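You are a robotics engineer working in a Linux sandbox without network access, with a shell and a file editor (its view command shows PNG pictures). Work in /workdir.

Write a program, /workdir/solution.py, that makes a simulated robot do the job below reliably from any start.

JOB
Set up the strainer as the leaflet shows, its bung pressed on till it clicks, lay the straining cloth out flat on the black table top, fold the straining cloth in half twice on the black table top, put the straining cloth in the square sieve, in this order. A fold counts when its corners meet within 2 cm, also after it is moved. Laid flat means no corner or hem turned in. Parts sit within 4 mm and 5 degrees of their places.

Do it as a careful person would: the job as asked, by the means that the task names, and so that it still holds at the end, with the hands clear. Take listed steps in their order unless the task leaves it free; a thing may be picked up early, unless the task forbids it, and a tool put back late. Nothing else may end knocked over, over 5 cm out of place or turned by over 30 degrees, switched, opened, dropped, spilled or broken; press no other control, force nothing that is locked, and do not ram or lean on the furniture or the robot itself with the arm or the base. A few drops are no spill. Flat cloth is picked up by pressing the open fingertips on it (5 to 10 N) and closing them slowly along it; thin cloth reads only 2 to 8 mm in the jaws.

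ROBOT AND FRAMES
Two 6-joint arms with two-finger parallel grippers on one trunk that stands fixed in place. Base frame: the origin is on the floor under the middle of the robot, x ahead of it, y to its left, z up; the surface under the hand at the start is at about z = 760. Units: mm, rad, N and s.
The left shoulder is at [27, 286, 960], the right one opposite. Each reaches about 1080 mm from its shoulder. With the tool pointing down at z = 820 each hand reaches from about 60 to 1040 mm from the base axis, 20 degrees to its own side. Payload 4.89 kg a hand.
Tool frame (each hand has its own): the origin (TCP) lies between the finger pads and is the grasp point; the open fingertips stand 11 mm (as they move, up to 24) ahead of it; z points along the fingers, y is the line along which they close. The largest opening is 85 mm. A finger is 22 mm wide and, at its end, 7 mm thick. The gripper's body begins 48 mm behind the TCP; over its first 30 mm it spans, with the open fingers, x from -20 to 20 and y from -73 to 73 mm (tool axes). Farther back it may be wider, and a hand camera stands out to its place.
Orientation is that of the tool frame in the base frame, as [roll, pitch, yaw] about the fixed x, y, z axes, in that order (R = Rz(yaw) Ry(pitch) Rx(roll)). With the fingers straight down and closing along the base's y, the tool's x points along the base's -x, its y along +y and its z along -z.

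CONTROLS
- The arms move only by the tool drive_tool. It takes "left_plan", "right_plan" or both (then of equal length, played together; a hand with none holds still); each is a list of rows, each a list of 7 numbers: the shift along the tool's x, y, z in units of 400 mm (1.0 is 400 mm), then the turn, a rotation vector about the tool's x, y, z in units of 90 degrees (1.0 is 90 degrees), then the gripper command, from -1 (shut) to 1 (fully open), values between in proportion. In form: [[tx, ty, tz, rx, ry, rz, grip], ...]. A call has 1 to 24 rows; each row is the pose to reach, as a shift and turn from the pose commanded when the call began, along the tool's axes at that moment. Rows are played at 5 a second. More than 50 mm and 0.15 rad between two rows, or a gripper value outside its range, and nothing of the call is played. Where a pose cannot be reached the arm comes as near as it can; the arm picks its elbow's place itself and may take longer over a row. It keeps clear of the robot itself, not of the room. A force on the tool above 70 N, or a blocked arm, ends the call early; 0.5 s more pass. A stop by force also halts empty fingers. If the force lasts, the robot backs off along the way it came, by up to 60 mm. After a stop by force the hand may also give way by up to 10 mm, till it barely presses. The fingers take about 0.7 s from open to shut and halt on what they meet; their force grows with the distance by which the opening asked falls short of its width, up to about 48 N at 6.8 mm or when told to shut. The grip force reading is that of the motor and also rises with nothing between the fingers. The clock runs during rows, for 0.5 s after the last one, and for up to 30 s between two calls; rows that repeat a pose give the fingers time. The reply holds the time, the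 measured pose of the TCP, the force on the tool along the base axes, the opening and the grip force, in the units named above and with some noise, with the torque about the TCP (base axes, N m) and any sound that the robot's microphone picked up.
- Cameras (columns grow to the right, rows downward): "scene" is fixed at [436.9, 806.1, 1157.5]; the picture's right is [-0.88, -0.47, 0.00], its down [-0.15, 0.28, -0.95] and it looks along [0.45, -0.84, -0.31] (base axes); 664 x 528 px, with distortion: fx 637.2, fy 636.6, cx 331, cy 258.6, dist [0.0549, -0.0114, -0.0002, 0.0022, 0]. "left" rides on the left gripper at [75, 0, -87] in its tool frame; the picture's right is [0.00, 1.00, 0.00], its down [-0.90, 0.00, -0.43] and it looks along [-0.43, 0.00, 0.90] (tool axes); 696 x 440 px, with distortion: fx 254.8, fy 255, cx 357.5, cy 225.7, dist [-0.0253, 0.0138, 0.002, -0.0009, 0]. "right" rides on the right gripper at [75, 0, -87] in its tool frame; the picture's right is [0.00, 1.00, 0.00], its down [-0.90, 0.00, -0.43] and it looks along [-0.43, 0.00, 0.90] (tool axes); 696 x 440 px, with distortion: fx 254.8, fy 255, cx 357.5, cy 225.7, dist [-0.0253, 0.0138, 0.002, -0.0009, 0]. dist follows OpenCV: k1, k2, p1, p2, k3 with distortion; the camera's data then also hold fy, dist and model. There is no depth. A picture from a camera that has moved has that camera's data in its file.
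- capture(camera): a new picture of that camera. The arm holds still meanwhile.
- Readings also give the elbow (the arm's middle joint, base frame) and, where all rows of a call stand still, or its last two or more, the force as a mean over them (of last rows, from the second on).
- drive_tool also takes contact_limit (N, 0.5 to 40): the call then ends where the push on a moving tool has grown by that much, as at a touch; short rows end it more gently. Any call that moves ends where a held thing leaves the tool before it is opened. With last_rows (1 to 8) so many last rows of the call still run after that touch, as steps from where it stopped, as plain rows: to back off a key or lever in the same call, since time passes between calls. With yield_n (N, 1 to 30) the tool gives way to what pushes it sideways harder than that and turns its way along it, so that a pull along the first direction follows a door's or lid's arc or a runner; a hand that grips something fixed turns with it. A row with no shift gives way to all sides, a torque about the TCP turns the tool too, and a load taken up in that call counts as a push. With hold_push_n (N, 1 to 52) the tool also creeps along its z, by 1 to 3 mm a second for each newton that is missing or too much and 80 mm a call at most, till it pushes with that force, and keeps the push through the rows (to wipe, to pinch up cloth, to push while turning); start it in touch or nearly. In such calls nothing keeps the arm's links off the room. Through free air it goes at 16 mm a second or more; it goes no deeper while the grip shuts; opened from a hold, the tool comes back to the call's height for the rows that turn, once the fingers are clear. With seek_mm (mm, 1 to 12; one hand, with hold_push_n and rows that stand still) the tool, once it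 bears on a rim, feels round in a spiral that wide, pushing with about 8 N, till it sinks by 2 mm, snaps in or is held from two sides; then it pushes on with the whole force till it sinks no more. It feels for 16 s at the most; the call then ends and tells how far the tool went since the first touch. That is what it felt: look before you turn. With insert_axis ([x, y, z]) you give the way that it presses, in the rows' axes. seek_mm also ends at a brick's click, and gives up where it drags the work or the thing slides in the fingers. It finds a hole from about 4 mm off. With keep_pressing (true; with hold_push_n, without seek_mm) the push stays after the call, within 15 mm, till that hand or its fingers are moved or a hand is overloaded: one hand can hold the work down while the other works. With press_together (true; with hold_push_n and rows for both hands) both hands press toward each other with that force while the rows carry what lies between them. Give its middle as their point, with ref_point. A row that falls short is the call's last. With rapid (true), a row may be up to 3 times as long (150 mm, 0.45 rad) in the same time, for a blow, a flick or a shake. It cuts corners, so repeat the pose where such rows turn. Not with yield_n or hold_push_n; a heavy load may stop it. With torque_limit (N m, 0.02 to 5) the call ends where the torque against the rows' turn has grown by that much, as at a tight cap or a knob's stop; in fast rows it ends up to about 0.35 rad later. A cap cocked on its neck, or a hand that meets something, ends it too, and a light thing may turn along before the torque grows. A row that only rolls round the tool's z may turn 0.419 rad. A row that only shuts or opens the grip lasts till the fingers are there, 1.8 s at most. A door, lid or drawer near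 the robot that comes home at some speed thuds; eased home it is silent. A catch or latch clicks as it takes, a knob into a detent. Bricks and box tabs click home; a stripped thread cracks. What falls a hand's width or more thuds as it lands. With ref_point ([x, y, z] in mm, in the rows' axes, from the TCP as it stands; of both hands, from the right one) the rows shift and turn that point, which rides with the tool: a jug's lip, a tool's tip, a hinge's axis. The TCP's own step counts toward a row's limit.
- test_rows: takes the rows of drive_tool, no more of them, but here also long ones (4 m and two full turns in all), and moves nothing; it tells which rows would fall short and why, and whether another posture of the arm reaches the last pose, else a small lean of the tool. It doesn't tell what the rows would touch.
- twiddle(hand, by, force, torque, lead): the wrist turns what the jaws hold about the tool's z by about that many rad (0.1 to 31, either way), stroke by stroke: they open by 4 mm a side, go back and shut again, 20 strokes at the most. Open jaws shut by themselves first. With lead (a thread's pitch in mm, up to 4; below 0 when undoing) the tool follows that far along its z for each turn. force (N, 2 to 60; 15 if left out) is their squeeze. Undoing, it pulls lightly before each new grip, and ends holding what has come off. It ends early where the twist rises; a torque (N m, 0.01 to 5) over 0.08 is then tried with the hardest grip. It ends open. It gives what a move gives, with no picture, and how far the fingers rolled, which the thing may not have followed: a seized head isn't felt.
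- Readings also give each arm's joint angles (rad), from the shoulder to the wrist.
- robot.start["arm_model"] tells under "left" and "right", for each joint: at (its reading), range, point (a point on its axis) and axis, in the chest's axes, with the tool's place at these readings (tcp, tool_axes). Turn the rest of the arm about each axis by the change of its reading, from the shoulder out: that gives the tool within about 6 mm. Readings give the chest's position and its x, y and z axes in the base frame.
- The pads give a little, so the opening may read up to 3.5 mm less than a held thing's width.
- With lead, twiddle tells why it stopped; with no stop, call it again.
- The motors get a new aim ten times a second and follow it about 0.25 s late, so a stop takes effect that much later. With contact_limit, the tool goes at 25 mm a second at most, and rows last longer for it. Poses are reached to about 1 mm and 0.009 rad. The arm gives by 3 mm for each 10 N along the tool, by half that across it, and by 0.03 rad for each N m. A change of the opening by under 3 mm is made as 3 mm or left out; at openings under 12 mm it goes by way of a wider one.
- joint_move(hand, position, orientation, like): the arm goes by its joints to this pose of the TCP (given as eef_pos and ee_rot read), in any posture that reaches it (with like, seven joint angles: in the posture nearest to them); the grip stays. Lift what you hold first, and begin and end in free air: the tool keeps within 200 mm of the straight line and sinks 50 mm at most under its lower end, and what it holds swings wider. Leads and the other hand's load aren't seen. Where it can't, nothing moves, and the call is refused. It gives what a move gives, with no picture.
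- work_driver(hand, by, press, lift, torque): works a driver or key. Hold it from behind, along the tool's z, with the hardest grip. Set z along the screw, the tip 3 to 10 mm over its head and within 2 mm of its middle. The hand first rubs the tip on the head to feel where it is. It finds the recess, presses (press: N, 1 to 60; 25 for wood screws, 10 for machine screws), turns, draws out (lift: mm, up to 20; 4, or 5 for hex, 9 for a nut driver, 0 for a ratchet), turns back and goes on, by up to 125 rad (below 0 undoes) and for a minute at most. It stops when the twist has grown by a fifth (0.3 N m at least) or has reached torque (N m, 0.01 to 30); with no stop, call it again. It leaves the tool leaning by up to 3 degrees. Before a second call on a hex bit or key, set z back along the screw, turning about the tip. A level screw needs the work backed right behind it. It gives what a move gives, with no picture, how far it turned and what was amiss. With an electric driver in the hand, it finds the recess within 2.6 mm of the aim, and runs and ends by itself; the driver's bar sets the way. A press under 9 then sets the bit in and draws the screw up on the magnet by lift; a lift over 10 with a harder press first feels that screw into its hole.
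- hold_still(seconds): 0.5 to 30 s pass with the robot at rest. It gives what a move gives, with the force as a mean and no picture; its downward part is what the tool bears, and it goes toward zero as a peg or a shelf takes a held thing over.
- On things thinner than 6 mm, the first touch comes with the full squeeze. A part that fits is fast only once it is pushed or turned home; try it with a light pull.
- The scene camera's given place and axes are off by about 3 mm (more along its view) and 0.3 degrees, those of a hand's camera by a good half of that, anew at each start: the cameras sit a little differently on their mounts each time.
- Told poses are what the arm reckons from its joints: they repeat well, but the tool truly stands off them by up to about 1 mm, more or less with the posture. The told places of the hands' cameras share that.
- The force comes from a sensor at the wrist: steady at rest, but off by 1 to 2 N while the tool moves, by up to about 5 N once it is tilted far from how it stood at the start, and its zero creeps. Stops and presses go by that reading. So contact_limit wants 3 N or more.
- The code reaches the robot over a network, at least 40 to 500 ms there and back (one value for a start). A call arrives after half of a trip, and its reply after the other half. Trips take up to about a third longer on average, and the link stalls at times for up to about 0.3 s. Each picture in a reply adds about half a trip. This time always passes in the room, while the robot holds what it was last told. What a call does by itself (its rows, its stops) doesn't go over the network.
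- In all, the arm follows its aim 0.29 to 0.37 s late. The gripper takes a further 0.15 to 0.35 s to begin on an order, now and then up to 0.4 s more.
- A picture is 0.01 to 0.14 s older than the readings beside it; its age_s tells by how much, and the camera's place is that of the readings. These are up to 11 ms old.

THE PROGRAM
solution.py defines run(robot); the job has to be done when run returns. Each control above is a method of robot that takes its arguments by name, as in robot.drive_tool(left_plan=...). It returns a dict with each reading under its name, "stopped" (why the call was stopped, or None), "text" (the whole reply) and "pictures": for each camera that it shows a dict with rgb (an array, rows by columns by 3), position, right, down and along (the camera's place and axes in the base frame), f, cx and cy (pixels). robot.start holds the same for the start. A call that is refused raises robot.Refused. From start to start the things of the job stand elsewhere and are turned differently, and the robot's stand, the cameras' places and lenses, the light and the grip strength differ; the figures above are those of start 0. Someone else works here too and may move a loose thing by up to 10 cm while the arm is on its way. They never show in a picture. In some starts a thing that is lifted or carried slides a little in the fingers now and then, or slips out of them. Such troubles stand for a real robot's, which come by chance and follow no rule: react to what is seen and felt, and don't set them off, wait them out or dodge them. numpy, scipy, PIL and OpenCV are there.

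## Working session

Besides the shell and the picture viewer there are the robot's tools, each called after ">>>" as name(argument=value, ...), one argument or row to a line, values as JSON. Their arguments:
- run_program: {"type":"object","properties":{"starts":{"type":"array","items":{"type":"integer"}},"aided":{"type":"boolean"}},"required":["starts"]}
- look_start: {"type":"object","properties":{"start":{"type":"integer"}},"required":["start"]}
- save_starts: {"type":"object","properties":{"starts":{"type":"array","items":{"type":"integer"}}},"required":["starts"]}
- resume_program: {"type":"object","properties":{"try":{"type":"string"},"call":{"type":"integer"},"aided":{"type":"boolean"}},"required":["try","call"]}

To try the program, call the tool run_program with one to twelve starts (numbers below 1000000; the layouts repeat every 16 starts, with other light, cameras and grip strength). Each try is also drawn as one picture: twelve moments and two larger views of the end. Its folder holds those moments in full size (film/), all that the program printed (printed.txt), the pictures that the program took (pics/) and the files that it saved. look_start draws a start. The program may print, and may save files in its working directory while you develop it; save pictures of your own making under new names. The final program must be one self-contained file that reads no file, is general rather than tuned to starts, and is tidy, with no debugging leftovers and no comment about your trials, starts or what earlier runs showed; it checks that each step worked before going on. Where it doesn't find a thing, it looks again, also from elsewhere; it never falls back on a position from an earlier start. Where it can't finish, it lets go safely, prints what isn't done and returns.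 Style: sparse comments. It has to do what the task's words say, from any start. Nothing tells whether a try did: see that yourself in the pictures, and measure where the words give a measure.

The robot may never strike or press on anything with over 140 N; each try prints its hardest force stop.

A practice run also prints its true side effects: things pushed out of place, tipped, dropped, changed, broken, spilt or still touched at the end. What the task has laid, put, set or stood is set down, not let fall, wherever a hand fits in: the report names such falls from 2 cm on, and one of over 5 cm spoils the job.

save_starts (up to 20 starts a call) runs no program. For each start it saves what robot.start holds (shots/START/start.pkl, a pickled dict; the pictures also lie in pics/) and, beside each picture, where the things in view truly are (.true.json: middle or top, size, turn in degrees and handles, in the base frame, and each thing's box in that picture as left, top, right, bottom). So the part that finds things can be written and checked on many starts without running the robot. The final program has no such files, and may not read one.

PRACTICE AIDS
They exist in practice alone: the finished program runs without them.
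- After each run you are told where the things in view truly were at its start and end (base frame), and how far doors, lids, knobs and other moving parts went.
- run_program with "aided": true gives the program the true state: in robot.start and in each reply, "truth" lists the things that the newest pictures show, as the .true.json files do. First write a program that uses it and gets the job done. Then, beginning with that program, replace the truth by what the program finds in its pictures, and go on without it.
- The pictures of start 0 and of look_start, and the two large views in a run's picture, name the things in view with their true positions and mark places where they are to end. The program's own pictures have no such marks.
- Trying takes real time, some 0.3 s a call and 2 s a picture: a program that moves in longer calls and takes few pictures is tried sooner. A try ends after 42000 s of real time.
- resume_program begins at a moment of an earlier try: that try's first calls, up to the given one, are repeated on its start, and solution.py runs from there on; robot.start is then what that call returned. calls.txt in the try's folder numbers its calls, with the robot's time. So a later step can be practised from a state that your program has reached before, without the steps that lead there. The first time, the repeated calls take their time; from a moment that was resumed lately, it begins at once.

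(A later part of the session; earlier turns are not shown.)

```bash
cd /workdir && cat dev/h_cloth.py | head -520
```

```text
# ---------------------------------------------------------------- the cloth

def on_tips(tip, R, opening=0.0):
    """The tool's position with the lowest edge of its fingertips at the height of tip, about that point."""
    return tip - R[:, 2] * tip_length(opening) + UP * (11 * abs(R[2, 0]) + (8 + opening / 2) * abs(R[2, 1]))


@dataclass
class Spot:
    """Where to pinch. The fingers close across the ridge, and the one on the side of still stays in place."""

    place: np.ndarray
    ridge: np.ndarray
    opening: float
    hem: np.ndarray = None
    still: np.ndarray = None
    cost: float = 0.0
    slant: np.ndarray = (0.0, 0.0, 0.0)
    hand: str = None
    stroke: np.ndarray = (0.0, 0.0, 0.0)


@dataclass
class Runway:
    """Where the cloth's middle is to lie, the direction in which it is drawn there, and the hands' last lean."""

    score: float
    centre: np.ndarray
    way: np.ndarray
    lean: float


class Job(Strainer):
    """Spreads the cloth, folds it twice and lays it in the sieve."""

    def __init__(self, robot):
        super().__init__(robot)
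        self.folds = self.setbacks = self.near_misses = self.stalls = 0
        self.smoothed = self.widest = self.allowance = 0.0
        self.held, self.brushed = [], False
        self.spots, self.stills = {}, {}
        self.crease, self.near_sieve = np.zeros(3), False
        self.rng = np.random.default_rng(0)
        self.cloth = np.array([600.0, 50.0, TABLE])

    # ------------------------------------------------------------ looking

    def outline_in(self, views):
        zones = [self.table.zone(v, ("board",)) for v in views]
        outline = Outline.find(views, zones, [cloth_mask(v, zone) for v, zone in zip(views, zones)], self.cloth)
        if outline is not None:
            self.cloth = at(outline.middle, TABLE)
            self.table.mark("cloth", outline.points, CLOTH_HEAP)
        return outline

    def see_cloth(self):
        """The cloth's outline from above, through both hands' cameras."""
        arms = self.arms
        for attempt in range(4):
            aim = self.cloth
            poses = {h: arms.eye_pose(h, aim + [0, s * 115, 0], 0.0, 440, 95) for h, s in zip(HANDS, (1, -1))}
            poses = {h: pose or arms.home(h) for h, pose in poses.items()}
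            arms.move_all({h: arms.route(h, *pose, 85.0) for h, pose in poses.items()})
            _S["tag"] = "see"
            outline = self.outline_in([arms.look(h) for h in HANDS])
            if outline is None:
                self.cloth = np.array([600.0, 50.0, TABLE])
                self.outline_in(self.overview(self.rng.uniform(-40, 40)))
            elif not outline.cut.any() or norm(self.cloth - aim) < 30 or attempt == 3:
                return outline
        raise Mishap("the cloth can't be seen on the table")

    # ------------------------------------------------------------ moves

    def ground(self, q):
        board = morph(self.table.things["board"][0], cv2.MORPH_DILATE, 8)
        return TABLE + RAIL_HEIGHT * float(self.table.grid.value(board, q)[0])

    def poses_over(self, hand, spot, heights):
        arms, points, narrow = self.arms, gripper_points(spot.opening), gripper_points(20)
        place = spot.place + UP * (self.ground(spot.place) - TABLE)
        for flip, lean in itertools.product((0, np.pi), (0, 0.15, 0.3, -0.15, -0.3)):
            R = turn(spot.slant) @ down(bearing(spot.ridge) + flip, lean)
            p = on_tips(place, R, spot.opening)
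            end = on_tips(place + spot.stroke + self.shift(spot, R, spot.opening), R, 20)
            if all(arms.slack(hand, q, R) > 0 and arms.clearance(q, R, skin, heights) > -1 for q, skin in ((p, points), (end, narrow))):
                strain = abs(wrap(heading_of(R) - arms.azimuth(hand, p, R))) + 3 * abs(lean) + norm((p - arms.base[hand])[:2]) / 50
                yield hand, p, R, spot, spot.cost + strain + 5 * (spot.hand == OTHER[hand])

    def reach_for(self, *plans, hands=HANDS, within=()):
        """Brings the hands over the cloth by the first plan that works. A plan gives each hand some spots to choose from."""
        arms = self.arms
        heights = self.table.heights(("cloth", "board", *within), 8)
        for plan in plans:
            options = [option for order in itertools.permutations(hands, len(plan)) for option in itertools.product(*(
                [pose for spot in spots for pose in self.poses_over(hand, spot, heights)] for hand, spots in zip(order, plan)))]
            crossed = [max(sum(p[1] * (1 if hand == "right" else -1) for hand, p, *_ in option), 0) * (len(plan) - 1) for option in options]
            costs = [sum(cost for *_, cost in option) + over / 10 + self.rng.normal() * self.setbacks for option, over in zip(options, crossed)]
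            for option in (options[k] for k in np.argsort(costs)[:300]):
                poses = {hand: (p, R) for hand, p, R, *_ in option}
                if len(poses) == 1:
                    arms.give_way(OTHER[option[0][0]], option[0][1])
                if arms.gap({hand: (p + self.shift(spot, R, spot.opening), R) for hand, p, R, spot, _ in option}) < ARM_GAP:
                    continue
                ways = {hand: arms.route(hand, p + UP * 60, R, spot.opening) for hand, p, R, spot, _ in option}
                if arms.reaches({hand: way + [(poses[hand][0] + UP * 10,)] for hand, way in ways.items()}):
                    log("plan", [k for k, q in enumerate(plans) if q is plan], [(hand, spot.place[:2].round(), spot.cost) for hand, _, _, spot, _ in option])
                    arms.move_all(ways)
                    self.spots = {hand: spot for hand, _, _, spot, _ in option}
                    self.stills = {hand: R.T @ self.shift(spot, R, 1) for hand, _, R, spot, _ in option}
                    return poses
        raise Mishap("no way to reach the cloth")

    @staticmethod
    def shift(spot, R, closed):
        """How the hand moves while the fingers close by so much."""
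        return np.zeros(3) if spot.still is None else R[:, 1] * np.sign(R[:, 1] @ spot.still) * closed / 2

    def touch(self, poses):
        self.arms.move_all({h: [(p + UP * 14, R)] for h, (p, R) in poses.items()}, 25.0)
        self.arms.move_all({h: [(p - UP * 8, R)] for h, (p, R) in poses.items()}, 4.0, contact_limit=4)

    def press(self, openings, force, **options):
        """Runs each hand's fingers through some openings while their tips bear on the cloth."""
        arms, paths = self.arms, {}
        for hand, steps in openings.items():
            p, R = arms.pos(hand), arms.rot(hand)
            closed = steps[0] - np.r_[steps[0], steps[:-1]]
            # Rows that don't move would each wait for the fingers.
            paths[hand] = [(p + R @ self.stills[hand] * closed[k] + R[:, 0] * 0.3 * (k % 2) * (k < len(steps) - 2), R, opening)
                           for k, opening in enumerate(steps)]
        arms.play(paths, hold_push_n=force, **options)

    def pinch(self, poses):
        arms = self.arms
        self.touch(poses)
        for _ in range(4):
            first = {h: min(self.spots[h].opening, round(arms.width(h) + 2)) for h in poses}
            closing = [85] * 4 + list(np.arange(max(first.values()) - 4, 12.5, -4)) + [0] * 5
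            with suppress(Slipped):
                self.press({h: np.minimum(closing, first[h] * (first[h] > 12)) for h in poses}, 7)
                arms.move_all({h: [(arms.pos(h) + UP * 10,)] for h in poses})
                break
        log("pinched", [(h, arms.width(h)) for h in poses])
        if min(arms.width(h) for h in poses) < PLEAT:
            self.unpinch(poses)
            raise Mishap("the fingers didn't get hold of the cloth")

    def clamp(self, hand, openings):
        arms = self.arms
        p, R = arms.pos(hand), arms.rot(hand)
        arms.play({hand: [(p + R[:, 0] * 0.3 * (k % 2 == 0), R, opening) for k, opening in enumerate(openings)]})

    def check_hold(self, hands):
        if not all(self.arms.holds(h) for h in hands):
            raise Slipped("the cloth isn't in the fingers")

    def unpinch(self, hands, extra=4):
        """Sets a pinch down and opens it along the table, which takes its pleat out."""
        arms = self.arms
        widest = {h: min(max(self.spots[h].opening, 40) + extra, 85) for h in hands}
        opening = np.arange(13, max(widest.values()), 4.0)
        with suppress(Slipped):
            arms.move_all({h: [(on_tips(at(arms.tip(h), TABLE - 12), arms.rot(h)),)] for h in hands}, 4.0, contact_limit=4)
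            self.press({h: np.minimum([0] * 3 + list(opening) + [85] * 3, widest[h]) for h in hands}, 4)
        if min(arms.width(h) for h in hands) < 40:
            arms.play({h: [(arms.pos(h), arms.rot(h), widest[h])] * 3 for h in hands})
        arms.move_all({h: [(arms.pos(h) + UP * 70,)] for h in hands}, 15.0)

    def runways(self, size, lead_in, yaws, near=(520.0, 30.0), leans=(0.0,)):
        """Places for laying down a rectangle, the best first."""
        table, grid = self.table, self.table.grid
        free = table.room(("cloth",)).astype(np.float32)
        tall = table.heights(("cloth", "board"), 10) > TABLE
        unsafe = tall | ~table.top & (grid.xy[..., 0] > table.edge + 20)
        cost = 0.05 * np.linalg.norm(grid.xy - near, axis=2)
        half = norm(size) / 2 + max(lead_in, 50) + grid.step
        window = Grid((-half, -half), (half, half), grid.step)

        def share(mask, ahead, yaw, length, width):
            kernel = window.polygon(square(toward(yaw) * ahead, yaw, length, width))
            return cv2.filter2D(mask.astype(np.float32), -1, kernel / kernel.sum())

        found = []
        for k, yaw in enumerate(yaws):
            body = window.polygon(square((0, 0), yaw, *size)).astype(np.uint8)
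            score = np.minimum(cv2.erode(free, body), 45) - 600 * share(free == 0, 0, yaw, *size) - cost - 2 * k
            score -= 60 * share(unsafe, -(size[0] + lead_in) / 2, yaw, lead_in, size[1])
            score -= 200 * share(tall, size[0] / 2 - 20, yaw, 90, size[1] + 40) + 900 * share(tall, 0, yaw, *size)
            for lean in leans:
                wrists = square(toward(yaw) * (size[0] / 2 - 14 + 266 * np.sin(lean)), yaw, 0, size[1] - (50 if lean else 20))
                room = np.min([np.linalg.norm(grid.xy + w - base[:2], axis=2) for w in wrists[1:3] for base in self.arms.base.values()], 0)
                total = score - 3 * np.maximum(BODY_CLEAR + 12 - room, 0) - 70 * (leans[0] - lean)
                for _ in range(6):
                    cell = np.unravel_index(np.argmax(total), grid.shape)
                    found.append(Runway(total[cell], at(grid.place(cell), TABLE), toward(yaw), lean))
                    total[np.linalg.norm(grid.xy - grid.place(cell), axis=2) < 18] = -np.inf
        return sorted(found, key=lambda runway: -runway.score)

    def apart(self, tips, uprights, lean=0.0):
        """Poses on these fingertips, leaning away from each other by so much."""
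        poses = {}
        for hand in HANDS:
            R = turn(np.cross(UP, unit(at(tips[hand] - tips[OTHER[hand]], 0))) * lean) @ uprights[hand]
            poses[hand] = on_tips(tips[hand], R), R
        return poses

    def spaced(self, stages):
        """Waypoints through stages of (fingertips, rotations), with the least lean that keeps the arms apart."""
        for lean in (0, 0.1, 0.2, 0.3, 0.4):
            poses = [self.apart(*stage, lean) for stage in stages]
            if min(self.arms.gap(pose) for pose in poses) > ARM_GAP:
                break
        return {hand: [pose[hand] for pose in poses] for hand in HANDS}

    def hang_pair(self, start, way, most):
        """Lifts the cloth to hang from both hands at start, taut and across the way. Returns their grips."""
        arms = self.arms
        span = norm(arms.tip("left") - arms.tip("right")) - 8
        middle = (arms.tip("left") + arms.tip("right")) / 2
        line = unit(at(arms.tip("left") - arms.tip("right"), 0))
        across = np.cross(UP, way) * np.sign(np.cross(UP, way)[1])
        swing = wrap(bearing(across) - bearing(line))
        swings = {}
        for h, s in zip(HANDS, (1, -1)):
            now, there = arms.azimuth(h, arms.pos(h), arms.rot(h)), arms.azimuth(h, start + s * across * 100, down())
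            twist = wrap(heading_of(arms.rot(h)) - now) + wrap(now - there)
            swings[h] = np.clip(twist + swing + wrap(bearing(-s * line) - bearing(self.spots[h].hem)), -2.6, 2.6) - twist

        def stage(carried, lifted, turned, span):
            centre = at(middle + (start - middle) * carried, middle[2] + (start[2] - middle[2]) * lifted)
            return ({h: centre + s * turn(UP * swing * turned) @ line * span / 2 for h, s in zip(HANDS, (1, -1))},
                    {h: down(heading_of(arms.rot(h)) + swings[h] * turned) for h in HANDS})

        early = np.interp(middle[0] - start[0], [100, 250], [0, 0.4])
        shares = (early, 0.6, 0), (0.5, 0.8, 0.25), (0.7, 1, 0.5), (0.85, 1, 0.75), (1, 1, 1)
        taut = stage(1, 1, 1, max(most, span + 20))
        ways = self.spaced([stage(*share, span) for share in shares] + [taut])
        arms.move_all({h: way[:-1] for h, way in ways.items()}, 20.0)
        self.check_hold(HANDS)
        if not arms.move_all({h: way[-1:] for h, way in ways.items()}, 3.0, contact_limit=3.5) and most > CLOTH_SIDE:
            raise Slipped("the cloth doesn't come taut between the hands")
        span = norm(arms.tip("left") - arms.tip("right")) - 6
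        log("span", span)
        peek(self, "hang")
        return {h: (s * across * span / 2, taut[1][h]) for h, s in zip(HANDS, (1, -1))}

    @staticmethod
    def swing(hang):
        """Stages (behind its end, height) of a lay that swings the cloth back first, so that no hem is tucked under."""
        back, top = 0.73 * hang + 98, 1.1 * hang + 21
        return [(0.46 * hang + 36, top), (back, top), (back, top), (back - 105, top - 85),
                (0.45 * hang - 30, 0.75 * hang - 68), (0.15 * hang + 12, 0.2 * hang), (0, 5)]

    @staticmethod
    def over_edge(hang, edge):
        """Stages of a lay that draws the cloth in over the table's edge, which lies so far behind its end."""
        return [(edge - 170, hang + 26), (edge + 45, hang + 26), (edge + 45, hang - 80), (edge - 150, 95), (55, 42), (0, 5)]

    def lay(self, grips, runways, lead, stages, first_lean, rapid=True):
        """Lays the hanging cloth on the best runway along which the hands stay clear of things. They end so far beyond its middle."""
        arms = self.arms
        heights = self.table.heights(("cloth",), 6)
        points = {h: np.vstack([gripper_points(0), gripper_points(46) - self.stills[h] * 46]) for h in HANDS}
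        heights[heights <= TABLE] -= 20
        for scale, runway in sorted(itertools.product((1, 0.85, 0.7), runways), key=lambda o: -o[1].score - 250 * o[0]):
            end, steps = runway.centre + runway.way * lead, stages(runway)
            spin = turn(UP * wrap(bearing(runway.way) - bearing(runways[0].way)))
            leans = np.interp(range(len(steps)), [2, len(steps) - 1], [first_lean, runway.lean])
            ways = self.spaced([({h: end - runway.way * behind + UP * height + spin @ offset * scale for h, (offset, _) in grips.items()},
                                 {h: turn(np.cross(UP, runway.way) * lean) @ spin @ R for h, (_, R) in grips.items()})
                                for (behind, height), lean in zip(steps, leans)])
            if all(arms.slack(h, p - R @ self.stills[h] * 46, R) > -6 for h, (*_, (p, R)) in ways.items()) and all(
                    arms.clearance(p, R, points[h], heights) > 0 for h, path in arms.rows(ways, 25.0, 1).items() for p, R, _ in path[::-1]):
                break
        else:
            raise Mishap("no room to lay the cloth down")
        log("lay", end[:2].round(), runway.way[:2], scale, round(runways[0].score - runway.score), runway.lean)
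        self.cloth, self.crease = runway.centre, runway.way
        arms.move_all({hand: way[:1] for hand, way in ways.items()}, 20.0)
        arms.rest(1.0)
        self.check_hold(HANDS)
        if rapid:
            arms.play(arms.rows({hand: way[1:-1] for hand, way in ways.items()}, 149.0, 0.44), rapid=True)
        else:
            arms.move_all({hand: way[1:-1] for hand, way in ways.items()}, 16.0)
        arms.move_all({hand: way[-1:] for hand, way in ways.items()}, 12.0)
        self.check_hold(HANDS)

    def draw_out(self, hand):
        """Draws the cloth out long from one hand, which brings a corner out at its far end."""
        arms = self.arms
        arms.move(OTHER[hand], at(arms.pos(OTHER[hand]), max(arms.pos(OTHER[hand])[2], TABLE + 150)), opening=50.0)
        arms.park(OTHER[hand])
        side = 1 if hand == "left" else -1
        runway = self.runways((440, 200), 110, side * np.radians([120, 140, 100, 160, 80, 60]))[0]
        self.cloth, way = runway.centre, runway.way
        end, path = self.cloth + way * 170, []
        for behind, height, lean in ((490, 430, 0.8), (360, 350, 0.8), (32, 26, 0), (0, 6, 0)):
            R = turn(np.cross(UP, way) * lean) @ down(bearing(-way))
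            path.append((on_tips(end - way * behind + UP * height, R), R))
        arms.move(hand, at((2 * arms.pos(hand) + path[0][0]) / 3, max(arms.pos(hand)[2], TABLE + 280)), step=25.0)
        arms.move_all({hand: path[:1]}, 25.0)
        self.check_hold([hand])
        arms.move_all({hand: path[1:]}, 18.0)
        self.unpinch([hand])

    def put_cloth_down(self):
        arms = self.arms
        hands = [h for h in HANDS if arms.holds(h)]
        if len(hands) == 1:
            self.draw_out(hands[0])
        elif hands:
            middle = (arms.tip("left") + arms.tip("right")) / 2
            offsets = {h: at(arms.tip(h) - middle, 0) for h in hands}
            self.cloth = self.runways(2 * np.abs(offsets["left"][:2]) + 160, 10, [0.0], middle[:2])[0].centre
            arms.move_all({h: [(at(arms.pos(h) + self.cloth - middle, arms.pos(h)[2]),),
                               (on_tips(self.cloth + offsets[h] + UP * 20, arms.rot(h)),)] for h in hands}, 20.0)
            self.unpinch(hands)

    def recover(self):
        if self.sieve is not None:
            self.setbacks += 1
            try:
                self.arms.rest()
                self.put_cloth_down()
            except Mishap as mishap:
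                print("while setting the cloth down:", mishap)
        super().recover()

    # ------------------------------------------------------------ spreading

    def corner_spots(self, corner, held, hand, shallow):
        """Pinches at a corner with their ridge along one of its hems, where the cloth folds most readily.

        A shallow pinch takes only the layer that juts out farthest."""
        hem, side = corner.hems[held], corner.hems[1 - held]
        deep = np.interp(corner.quality, [0.1, 0.4], [5, 0]) + min(self.setbacks, 2) * 3
        tip = at(corner.tip, TABLE)
        if shallow:
            return [Spot(tip + hem * 30 + side * 1, side, 36, hem, hem, hand=hand)]
        return [Spot(tip + hem * (25 + deep) + side * (14 + deep), side, 36 + deep, hem, hem, hand=hand),
                Spot(tip + hem * (20 + deep) + side * (25 + deep), hem, 38 + deep, hem, cost=4, hand=hand)]

    def hem_spots(self, corner, hem):
        """Pinches at a corner and near the end of a stretch of the outline that begins there."""
        middle, d = fit_line(hem[-22:-4])
        side = np.array([-d[1], d[0]]) * np.sign(cross(hem[12] - hem[0], corner.inward))
        first = at(corner.tip, TABLE) + corner.inward * 30
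        second = at(middle + d * max(0, 150 - norm(middle - corner.tip)) + side * 22, TABLE)
        line = unit(second - first)
        return [[Spot(first, line, 38, line)], [Spot(second, -line, 38, -line)]]

    def lay_sheet(self, inward):
        """Lays out what both hands have pinched, drawing it toward the robot or away from it."""
        yaws = np.pi * inward + np.radians([0, 8, -8, 16, -16, 25, -25])
        near = (520.0 if inward else self.table.edge + 230, 30.0)
        runways = self.runways((CLOTH_SIDE, CLOTH_SIDE), 80 if inward else 150, yaws, near)
        best, lead, hang = runways[0], CLOTH_SIDE / 2 - 14, CLOTH_SIDE - 18

        def stages(runway):
            return self.swing(hang) if inward else self.over_edge(hang, lead + (runway.centre[0] - self.table.edge) / runway.way[0])

        behind, height = stages(best)[0]
        grips = self.hang_pair(best.centre + best.way * (lead - behind) + UP * height, best.way, 420)
        hang += np.clip(0.4 * (205 - 2 * norm(grips["left"][0])), 0, 50)
        ease = 7 * (np.random.rand() < 0.5)
        self.lay(grips, runways, lead, lambda runway: stages(runway)[:-1] + [(0, 14 if ease else 5)], 0.3 if inward else 0.5, inward)
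        arms = self.arms
        outward = {h: unit(at(arms.tip(h) - arms.tip(OTHER[h]), 0)) for h in HANDS}
        self.held, self.brushed = [arms.tip(h) + outward[h] * 30 for h in HANDS], not inward
        _S["tips"] = tip_log(self, f"ease{ease} low")
        # Set down while the hands come together, the tips that hang from the fingers turn outward.
        if ease:
            arms.move_all({h: [(arms.pos(h) - outward[h] * ease - UP * 11,)] for h in HANDS}, 4.0)
        _S["tips"] = tip_log(self, "down")
        self.unpinch(HANDS, 4 + ease)
        _S["tips"] = tip_log(self, "off")

    def lift_off(self):
        self.arms.move_all({h: [(self.arms.pos(h) + UP * 12,), (self.arms.pos(h) + UP * 50, None, 20.0)] for h in HANDS}, 10.0)

    def smooth(self, corners):
        """Strokes opposite corners apart with the fingertips."""
        arms = self.arms
        for a, b in ((corners[0], corners[2]), (corners[1], corners[3])):
            d = at(unit(b - a), 0)
            pull = np.clip((CLOTH_SIDE * np.sqrt(2) - norm(b - a)) / 2 + 4, 6, 18)
            poses = self.reach_for([[Spot(at(q, TABLE) + e * depth, d, 0.0, cost=depth / 8, stroke=-e * pull) for depth in (32, 55, 80)]
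                                    for q, e in ((a, d), (b, -d))])
            self.touch(poses)
            outward = {h: unit(at(arms.pos(h) - arms.pos(OTHER[h]), 0)) for h in HANDS}
            arms.play({h: [(arms.pos(h) + outward[h] * x, arms.rot(h), 0.0) for x in np.r_[0, 0, np.arange(0, pull + 1, 3)]]
                       for h in HANDS}, hold_push_n=4)
            self.lift_off()

    def turn_out(self, corner, opposite, depth):
        """One hand pins the cloth. The other sweeps just over it, turns back a tip folded in so deep, and pats its crease."""
        arms = self.arms
        d = at(unit(corner - opposite), 0)
        start = Spot(at(corner, TABLE) - d * (2 * depth + 26), np.cross(UP, d), 0.0, stroke=d * (depth + 31))
        pins = [Spot(at(opposite, TABLE) + d * x, ridge, 0.0) for x in (60, 120) for ridge in (d, start.ridge)]
        self.touch(self.reach_for([[start], pins]))
        hand = next(h for h in HANDS if self.spots[h] is start)
        p, pin = arms.pos(hand), arms.pos(OTHER[hand]) - UP * 1.2
        stops = [(p + d * x + UP * z,) for x, z in ((0, 2.5), (depth + 31, 2.5), (depth + 31, -1.5), (depth + 31, -1.5))]
        arms.move_all({hand: stops, OTHER[hand]: [(pin,)] * len(stops)}, 5.0)
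        self.lift_off()

    def best_pair(self, outline, corners):
        """The two corners most likely to be the ends of one hem, anticlockwise, and how likely that is.

        A hem from which the cloth can be drawn over the table's edge is preferred, for that brushes out what is tucked under."""
        def merit(a, b):
            arc, sag = outline.between(a, b)
            shape = np.interp(norm(a.tip - b.tip), [120, 220, 325, 350], [0, 1, 1, 0]) * np.interp(sag, [14, 60], [1, 0.3])
            return shape * np.interp(arc, [180, 275, 298, 335, 380], [0.2, 0.35, 1, 1, 0.4]) * (a.quality + 0.06) * (b.quality + 0.06)

        def preference(pair):
            return merit(*pair) * np.interp(unit(pair[1].tip - pair[0].tip)[1], [-0.6, -0.3], [0.3, 1])

        pair = max(((a, b) for a, b in itertools.permutations(corners, 2) if outline.steps(a, b) > 0), key=preference, default=None)
        return pair, merit(*pair) if pair else 0.0

    def spread(self, outline):
        """One round of work on a cloth that isn't flat yet. Rounds that gain nothing make the next ones try other ways."""
        corners, blunt, _ = outline.quad()
        shortest, area = side_lengths(corners).min(), outline.area / CLOTH_SIDE ** 2
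        if shortest > max(272, self.smoothed + 4) and area > 0.86 and blunt.max() < 10.5:
            self.smoothed = shortest
            log("ACT smooth")
            return self.smooth(corners)
        k = int(np.argmax(blunt))
        if self.brushed and shortest > 295 and 8 < blunt[k] < 22 and corners[k, 0] < self.cloth[0]:
            self.brushed, self.allowance = False, 2.0
            log("ACT sweep")
            return self.turn_out(corners[k], corners[k - 2], blunt[k])
        found = outline.corners()
        if not found:
            raise Mishap("no corner of the cloth shows")
        if not self.widest - 0.2 < area < self.widest + 0.05:
            self.widest, self.stalls = area, 0
        elif not self.setbacks:
            self.widest, self.stalls = max(self.widest, area), self.stalls + 1
        doubled = self.stalls > 0 and area < 0.7
        for c in found:
            c.quality *= np.exp(self.rng.normal() * 0.15 * (1 + 3 * self.setbacks + min(self.stalls, 4)))
            if any(norm(c.tip - q[:2]) < 45 for q in self.held):
                c.quality *= 0.3 if doubled else 1 if self.stalls else 2
        self.smoothed, self.allowance, self.brushed = 0.0, 0.0, False

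        pair, merit = self.best_pair(outline, found)
        corner, hem = max(((c, outline.hem(c, s)) for c in found for s in (1, -1)),
                          key=lambda o: o[0].quality * min(norm(o[1][-1] - o[0].tip), 240))
        log("corners", [(c.tip.astype(int).tolist(), round(c.quality, 2)) for c in found], merit, norm(hem[-1] - corner.tip))
        plans = []
        if merit > 0.03:
            shallow = doubled and not self.setbacks
            plans.append([self.corner_spots(c, k, HANDS[1 - k], shallow) for k, c in enumerate(pair)])
        if corner.quality > 0.15 and norm(hem[-1] - corner.tip) > 110 + 25 * self.setbacks:
            plans.append(self.hem_spots(corner, hem))
        log("ACT", ("pair" if merit > 0.03 else "hem" if plans else "bulge") + f" st{self.stalls}", len(plans))
        corner = max(found, key=lambda c: (c.quality + 0.02) * norm(c.tip - outline.middle))
        plans += [self.hem_spots(corner, outline.to_bulge(corner, self.rng)) for _ in range(3)]
        single = [[Spot(at(c.tip, TABLE) + c.inward * 30, c.inward, 40, cost=-5 * c.quality) for c in found]]
        poses = self.reach_for(*([single] if self.stalls % 5 == 4 else plans + [single]))
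        self.pinch(poses)
        self.held = []
        if len(poses) == 1:
            return self.draw_out(*poses)
        # Drawn toward the side on which its held hem lies, the cloth keeps the same face up.
        left, right = (self.spots[h].place[:2] for h in HANDS)
        self.lay_sheet(bool(cross(left - right, (left + right) / 2 - outline.points.mean(0)) > 0))

    # ------------------------------------------------------------ folding

    def grip_single(self, a, b):
        d = unit(b - a)
        self.pinch(self.reach_for([[Spot(a + d * 22, d, 38, d)], [Spot(b - d * 22, -d, 38, -d)]]))

    def grip_double(self, a, b):
        """Grips the middles of the first fold, a, and of the hems opposite, b.

        Pinched shut, the hems would slip on each other. So they are pushed up into a loop, which is clamped off the table."""
        arms, d = self.arms, unit(b - a)
        hems = Spot(b - d * 22, -d, 80, -d)
        poses = self.reach_for([[Spot(a + d * 24, d, 50, d)], [hems]])
        first, second = sorted(HANDS, key=lambda h: self.spots[h] is hems)
        self.touch(poses)
        self.press({first: np.r_[50, 50, np.linspace(50, 13, 12), [0] * 5], second: np.r_[80, 80, np.linspace(80, 24, 14), 24, 24, 24]},
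                   7, keep_pressing=True)
        peek(self, "arch")
        with suppress(Slipped):
            arms.move(second, arms.pos(second) + UP * 8.5)
        self.clamp(second, (18, 13, 0, 0))
        log("pinched", [(h, arms.width(h)) for h in (first, second)], peek(self, "clamp"))
        if arms.width(second) < TWO_LAYERS or not arms.holds(first):
            self.unpinch(HANDS)
            raise Mishap("the fingers didn't get hold of both layers")

    def fold(self, corners, k):
        """Takes the cloth by the middles of the side that ends at corner k and the one opposite, and lays it down doubled."""
        arms = self.arms
        a, b = (at((corners[i - 1] + corners[i]) / 2, TABLE) for i in (k, k - 2))
        (self.grip_double if self.folds else self.grip_single)(a, b)
        pleat = 27 if self.folds else 19
        yaws = np.pi + np.radians([0, 10, -10, 20, -20, -30])
        runways = self.runways((CLOTH_SIDE / 2 + 24, norm(b - a)), 60, yaws, (500.0, 60.0), (0.7, 0.55, 0.4, 0.25))
        best, lead = runways[0], CLOTH_SIDE / 4 - 0.76 * pleat
        stages = self.swing(CLOTH_SIDE / 2 + 6 - pleat)
        grips = self.hang_pair(best.centre + best.way * (lead - stages[0][0]) + UP * stages[0][1], best.way, norm(b - a) - 20)
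        self.folds += 1
        self.lay(grips, runways, lead, lambda runway: stages, 0.1)
        arms.play({h: [(arms.pos(h), arms.rot(h), x) for x in (14, 26, 26)] for h in HANDS})
        back = self.crease * (0.9 * pleat + 10)
        arms.move_all({h: [(arms.pos(h) + back + UP * 12,), (arms.pos(h) + back + self.crease * 10 + unit(offset) * 36 + UP * 85, R, 44.0)]
                       for h, (offset, R) in grips.items()}, 12.0)
```

```bash
cd /workdir && sed -n 520,700p dev/h_cloth.py; cat dev/y_run.py dev/final.py dev/mk.sh
```

```text
    # ------------------------------------------------------------ into the sieve

    def sieve_floor(self):
        return self.sieve[:3] - UP * (SIEVE_HEIGHT - SIEVE_WALL)

    def mark_heads(self):
        self.table.mark("heads", square(self.pan, self.pan[2], BAR_LENGTH + 4, 2 * NOTCHES[2] + HEAD_WIDTH + 4), PAN_HEIGHT)

    def check_sieve(self):
        """Follows a shift of the whole strainer, and seats the sieve anew if it has been unseated."""
        before, pose = self.sieve, self.measure_sieve("left", self.sieve)
        if norm(pose[:3] - before[:3]) > 1.5 or norm(pose[4:6]) > 0.025:
            self.set_pan(self.pan + np.r_[pose[:2] - before[:2], wrap(pose[3] - before[3], np.pi / 2)])
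            self.recheck_covered_pan()
            self.table.things.pop("heads")
            self.sieve, self.sighting = None, pose
            self.persist("the sieve", self.fit_sieve_step, 8)
            self.mark_heads()

    def scoop(self, place, inward):
        """A fresh fold stands a little off the table. A slanted finger slides under it, and the jaws shut on its faces.

        The fold is then raised and the fingers slide further in, for the inner layer would drop out of a shallow grip."""
        arms = self.arms
        ridge = np.cross(inward, UP)
        poses = self.reach_for(*([[Spot(place - inward * 6, ridge, 26, slant=ridge * slant)]] for slant in (0.9, 0.75, 0.6)), hands=["left"])
        self.touch(poses)
        arms.move("left", arms.pos("left") + UP * 0.8 + inward * (30 + 3 * self.setbacks), step=4.0)
        arms.play({"left": [(arms.pos("left") + inward * k / 2, arms.rot("left"), w) for k, w in enumerate((20, 14, 0, 0, 0))]})
        log("pinched", arms.width("left"))
        for _ in range(2):
            if not arms.holds("left"):
                break
            along = arms.rot("left")[:, 2]
            with suppress(Slipped):
                arms.move("left", arms.pos("left") + UP * 17 + inward * 4, step=6.0)
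            with suppress(Slipped):
                self.clamp("left", (14, 26, 26))
            arms.move("left", arms.pos("left") - along * 17 / along[2], None, 26.0, step=5.0)
            self.clamp("left", (18, 13, 0, 0))
            log("deeper", arms.width("left"))
            if arms.width("left") > FOUR_LAYERS:
                return
        self.withdraw()
        raise Mishap("the fingers didn't get hold of all layers")

    def withdraw(self):
        """Draws the slanted fingers off a fold, which sinks down behind them."""
        arms = self.arms
        along = arms.rot("left")[:, 2]
        with suppress(Slipped):
            self.clamp("left", (14, 18, 18))
        arms.move("left", arms.pos("left") - along * 36 - unit(at(along, 0)) * 4, None, 18.0, step=6.0)
        arms.move("left", arms.pos("left") + UP * 70, step=12.0)

    def way_into_sieve(self, heading):
        """A direction, near the heading, and poses that draw the hanging cloth in over the rim so that it trails out flat."""
        arms, options = self.arms, []
        heights = self.table.heights(("cloth", *STRAINER), 25)
        points = np.vstack([gripper_points(30), box_corners((-80, 0, 80), (-25, 25), (170,))])
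        stages = [(-180, 220, 0), (-180, 135, 0), (-115, 125, 0), (-75, 98, 0), (-45, 45, 0.25), (-5, 18, 0.45), (59, 9, 0.45)]
        for way in (toward(self.sieve[3] + k * np.pi / 2) for k in range(4)):
            swing, path = wrap(bearing(way) - heading), []
            for along, height, slant in stages:
                R = turn(np.cross(UP, way) * slant) @ down(heading_of(arms.rot("left")) + swing)
                path.append((on_tips(self.sieve_floor() + way * along + UP * height, R), R))
            slack = min(arms.slack("left", *pose) for pose in path)
            clear = min(arms.clearance(*pose, points, heights) for pose in path[:2])
            options.append((min(slack, 50) + min(clear, 0) - 10 * abs(swing), way, path))
        return max(options, key=lambda option: option[0])[1:]

    def put_in_sieve(self, corners):
        k = self.crease_side(corners)
        along = at(unit(corners[k] - corners[k - 1]), 0)
        inward = np.cross(UP, along)
        self.arms.park("right")
        self.scoop(at((corners[k - 1] + corners[k]) / 2, TABLE) + along * (0, 10, -10)[self.setbacks % 3], inward)
        peek(self, "scooped")
        self.carry_in(inward)

    def carry_in(self, inward):
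        arms = self.arms
        self.near_sieve = True
        way, path = self.way_into_sieve(bearing(-inward))
        upright = down(heading_of(arms.rot("left")))
        arms.move("left", on_tips(arms.tip("left") + inward * 85 + UP * 165, upright), upright, step=12.0)
        peek(self, "lifted")
        arms.move_all({"left": [(at(arms.pos("left"), path[0][0][2]),), path[0]]}, 22.0)
        arms.rest(1.0)
        self.check_hold(["left"])
        peek(self, "over")
        arms.move_all({"left": path[1:]}, 10.0)
        self.check_hold(["left"])
        peek(self, "laid")
        self.crease = way
        self.withdraw()

    def outline_in_sieve(self):
        """The outline of whatever cloth shows within the sieve's rim, or None."""
        _S["tag"] = "sieve"
        view = self.arms.inspect("left", self.sieve[:3], bearing(self.sieve[:3] - self.arms.base["left"]), 290, 75)
        rim = np.c_[square(self.sieve, self.sieve[3], SIEVE_SIDE - 4), np.full(4, self.sieve[2])]
        zone = cv2.fillConvexPoly(np.zeros_like(view.clear), view.project(rim).astype(np.int32), 1) > 0
        pale = morph((view.tint(1) < 0.1) & (view.grey > 0.4 * np.percentile(view.grey[zone], 95)), cv2.MORPH_OPEN, 2)
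        return Outline.find([view], [zone], [pale], self.sieve, self.sieve_floor()[2] + 6)

    def take_from_sieve(self, outline):
        offset = (outline.points.mean(0) - self.sieve[:2]) @ turn(UP * self.sieve[3])[:2, :2]
        spot = self.sieve_floor() + turn(UP * self.sieve[3]) @ at(np.clip(offset, -50, 50), 0)
        self.pinch(self.reach_for([[Spot(spot, toward(self.sieve[3]), 56)]], hands=["left"], within=STRAINER))
        self.arms.move("left", self.arms.pos("left") + UP * 330, step=20.0)
        self.put_cloth_down()

    # ------------------------------------------------------------ judging

    def is_flat(self, outline):
        """Whether the outline is the cloth's full square. Each near miss makes the test a little less strict."""
        corners, blunt, stray = outline.quad()
        lack, leeway = CLOTH_SIDE - side_lengths(corners).min(), min(self.near_misses, 2)
        flat = (lack < 8 + leeway and blunt.max() < 7 + leeway + self.allowance and stray < 11
                and abs(outline.area / CLOTH_SIDE ** 2 - 1.015) < 0.04 and outline.cut.mean() < 0.15)
        self.near_misses += lack < 18 and not flat
        return flat

    def is_folded(self, outline, leeway=0.0):
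        """Whether the outline has the size that the folds give. A layer that juts out makes it larger."""
        corners, blunt, stray = outline.quad()
        k = self.crease_side(corners)
        excess = np.roll(side_lengths(corners), 1 - k) - np.array([1 / self.folds, 0.5] * 2) * CLOTH_SIDE
        blunt = np.roll(blunt, 1 - k)
        box = np.array(cv2.minAreaRect(outline.points.astype(np.float32))[1]) - CLOTH_SIDE / 2
        log("box", box.round(1))
        if self.folds == 2 and (box.max() > 10.5 + leeway or box.sum() > 17 + leeway):
            return False
        return (-15 < excess.min() and excess[0::2].max() < 14 and excess[1::2].max() < 7 + 3 * self.folds
                and blunt[:2].max() < 18 and blunt[2:].max() < 12 and stray < 13 and outline.cut.mean() < 0.08)

    def crease_side(self, corners):
        """The last fold runs from corner k - 1 to corner k."""
        return max(range(4), key=lambda k: (corners[k - 1] + corners[k]) @ self.crease[:2])

    def cloth_step(self):
        if self.near_sieve:
            outline = self.outline_in_sieve()
            if outline is not None:
                log("in sieve", side_lengths(outline.quad()[0]).round(), outline.area / (CLOTH_SIDE / 2) ** 2, outline.cut.mean(), outline.quad()[1:])
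                if self.folds == 2 and self.is_folded(outline):
                    return True
                self.folds = 0
                self.take_from_sieve(outline)
            self.near_sieve = False
        outline = self.see_cloth()
        corners, blunt, stray = outline.quad()
        log("quad", corners.round().tolist(), side_lengths(corners).round(), blunt.round(), round(stray, 1), round(outline.area / CLOTH_SIDE ** 2, 3), outline.cut.mean())
        if self.setbacks < 4 and self.is_flat(outline):
            log("ACT fold 1")
            along = np.abs(np.diff(corners, axis=0)[:2, 0])
            self.folds, self.smoothed, self.widest, self.held = 0, 0.0, 0.0, []
            self.fold(corners, 1 + int(along[1] > along[0]))
        elif self.folds == 1 and self.setbacks < 4 and self.is_folded(outline):
            log("ACT fold 2")
            self.fold(corners, self.crease_side(corners))
            self.check_sieve()
            _S["x"] = corner_views(self)
        elif self.folds == 2 and self.setbacks < 4 and self.is_folded(outline, 3.0):
            log("ACT transfer")
            self.put_in_sieve(corners)
        else:
            self.folds = 0
            self.spread(outline)
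        self.setbacks = 0
        return False

    def do_cloth(self):
        self.mark_heads()
        if "cloth" in self.table.things:
            self.cloth = at(self.table.grid.xy[self.table.things["cloth"][0]].mean(0), TABLE)
        self.persist("the cloth", self.cloth_step, CLOTH_ROUNDS)


def run(robot):
    job = Job(robot)
    steps = [("press the bung on", job.do_bung), ("seat the bars", job.do_bars), ("seat the sieve", job.do_sieve),
             ("spread the cloth, fold it twice and put it in the sieve", job.do_cloth)]
    try:
        while steps:
            steps[0][1]()
            del steps[0]
    except GiveUp as trouble:
        print(f"Stopped: {trouble}. Not done: {'; '.join(name for name, _ in steps)}.")
        job.recover()
    else:
        print("The job is done.")
import glob,re
s="".join(open(f).read() for f in sorted(glob.glob('/workdir/dev/[a-y]_*.py')))
s="\n".join(l for l in s.split("\n") if not re.match(r'\s*(log\(|peek\(|_S\[)',l))
assert "_S" not in re.sub(r"[A-Z]_S","",s), [l for l in s.split("\n") if re.search(r"\b_S\b",l)]
open('/workdir/solution.py','w').write(s); compile(s,'s','exec'); print(len(s.split("\n")),"lines; longest",max(map(len,s.split("\n"))))
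#!/bin/bash
cd /workdir; cat dev/[a-y]_*.py dev/z_dev.py $(for m in "$@"; do echo dev/$m.py; done) > solution.py; python3 -m py_compile solution.py && date
```

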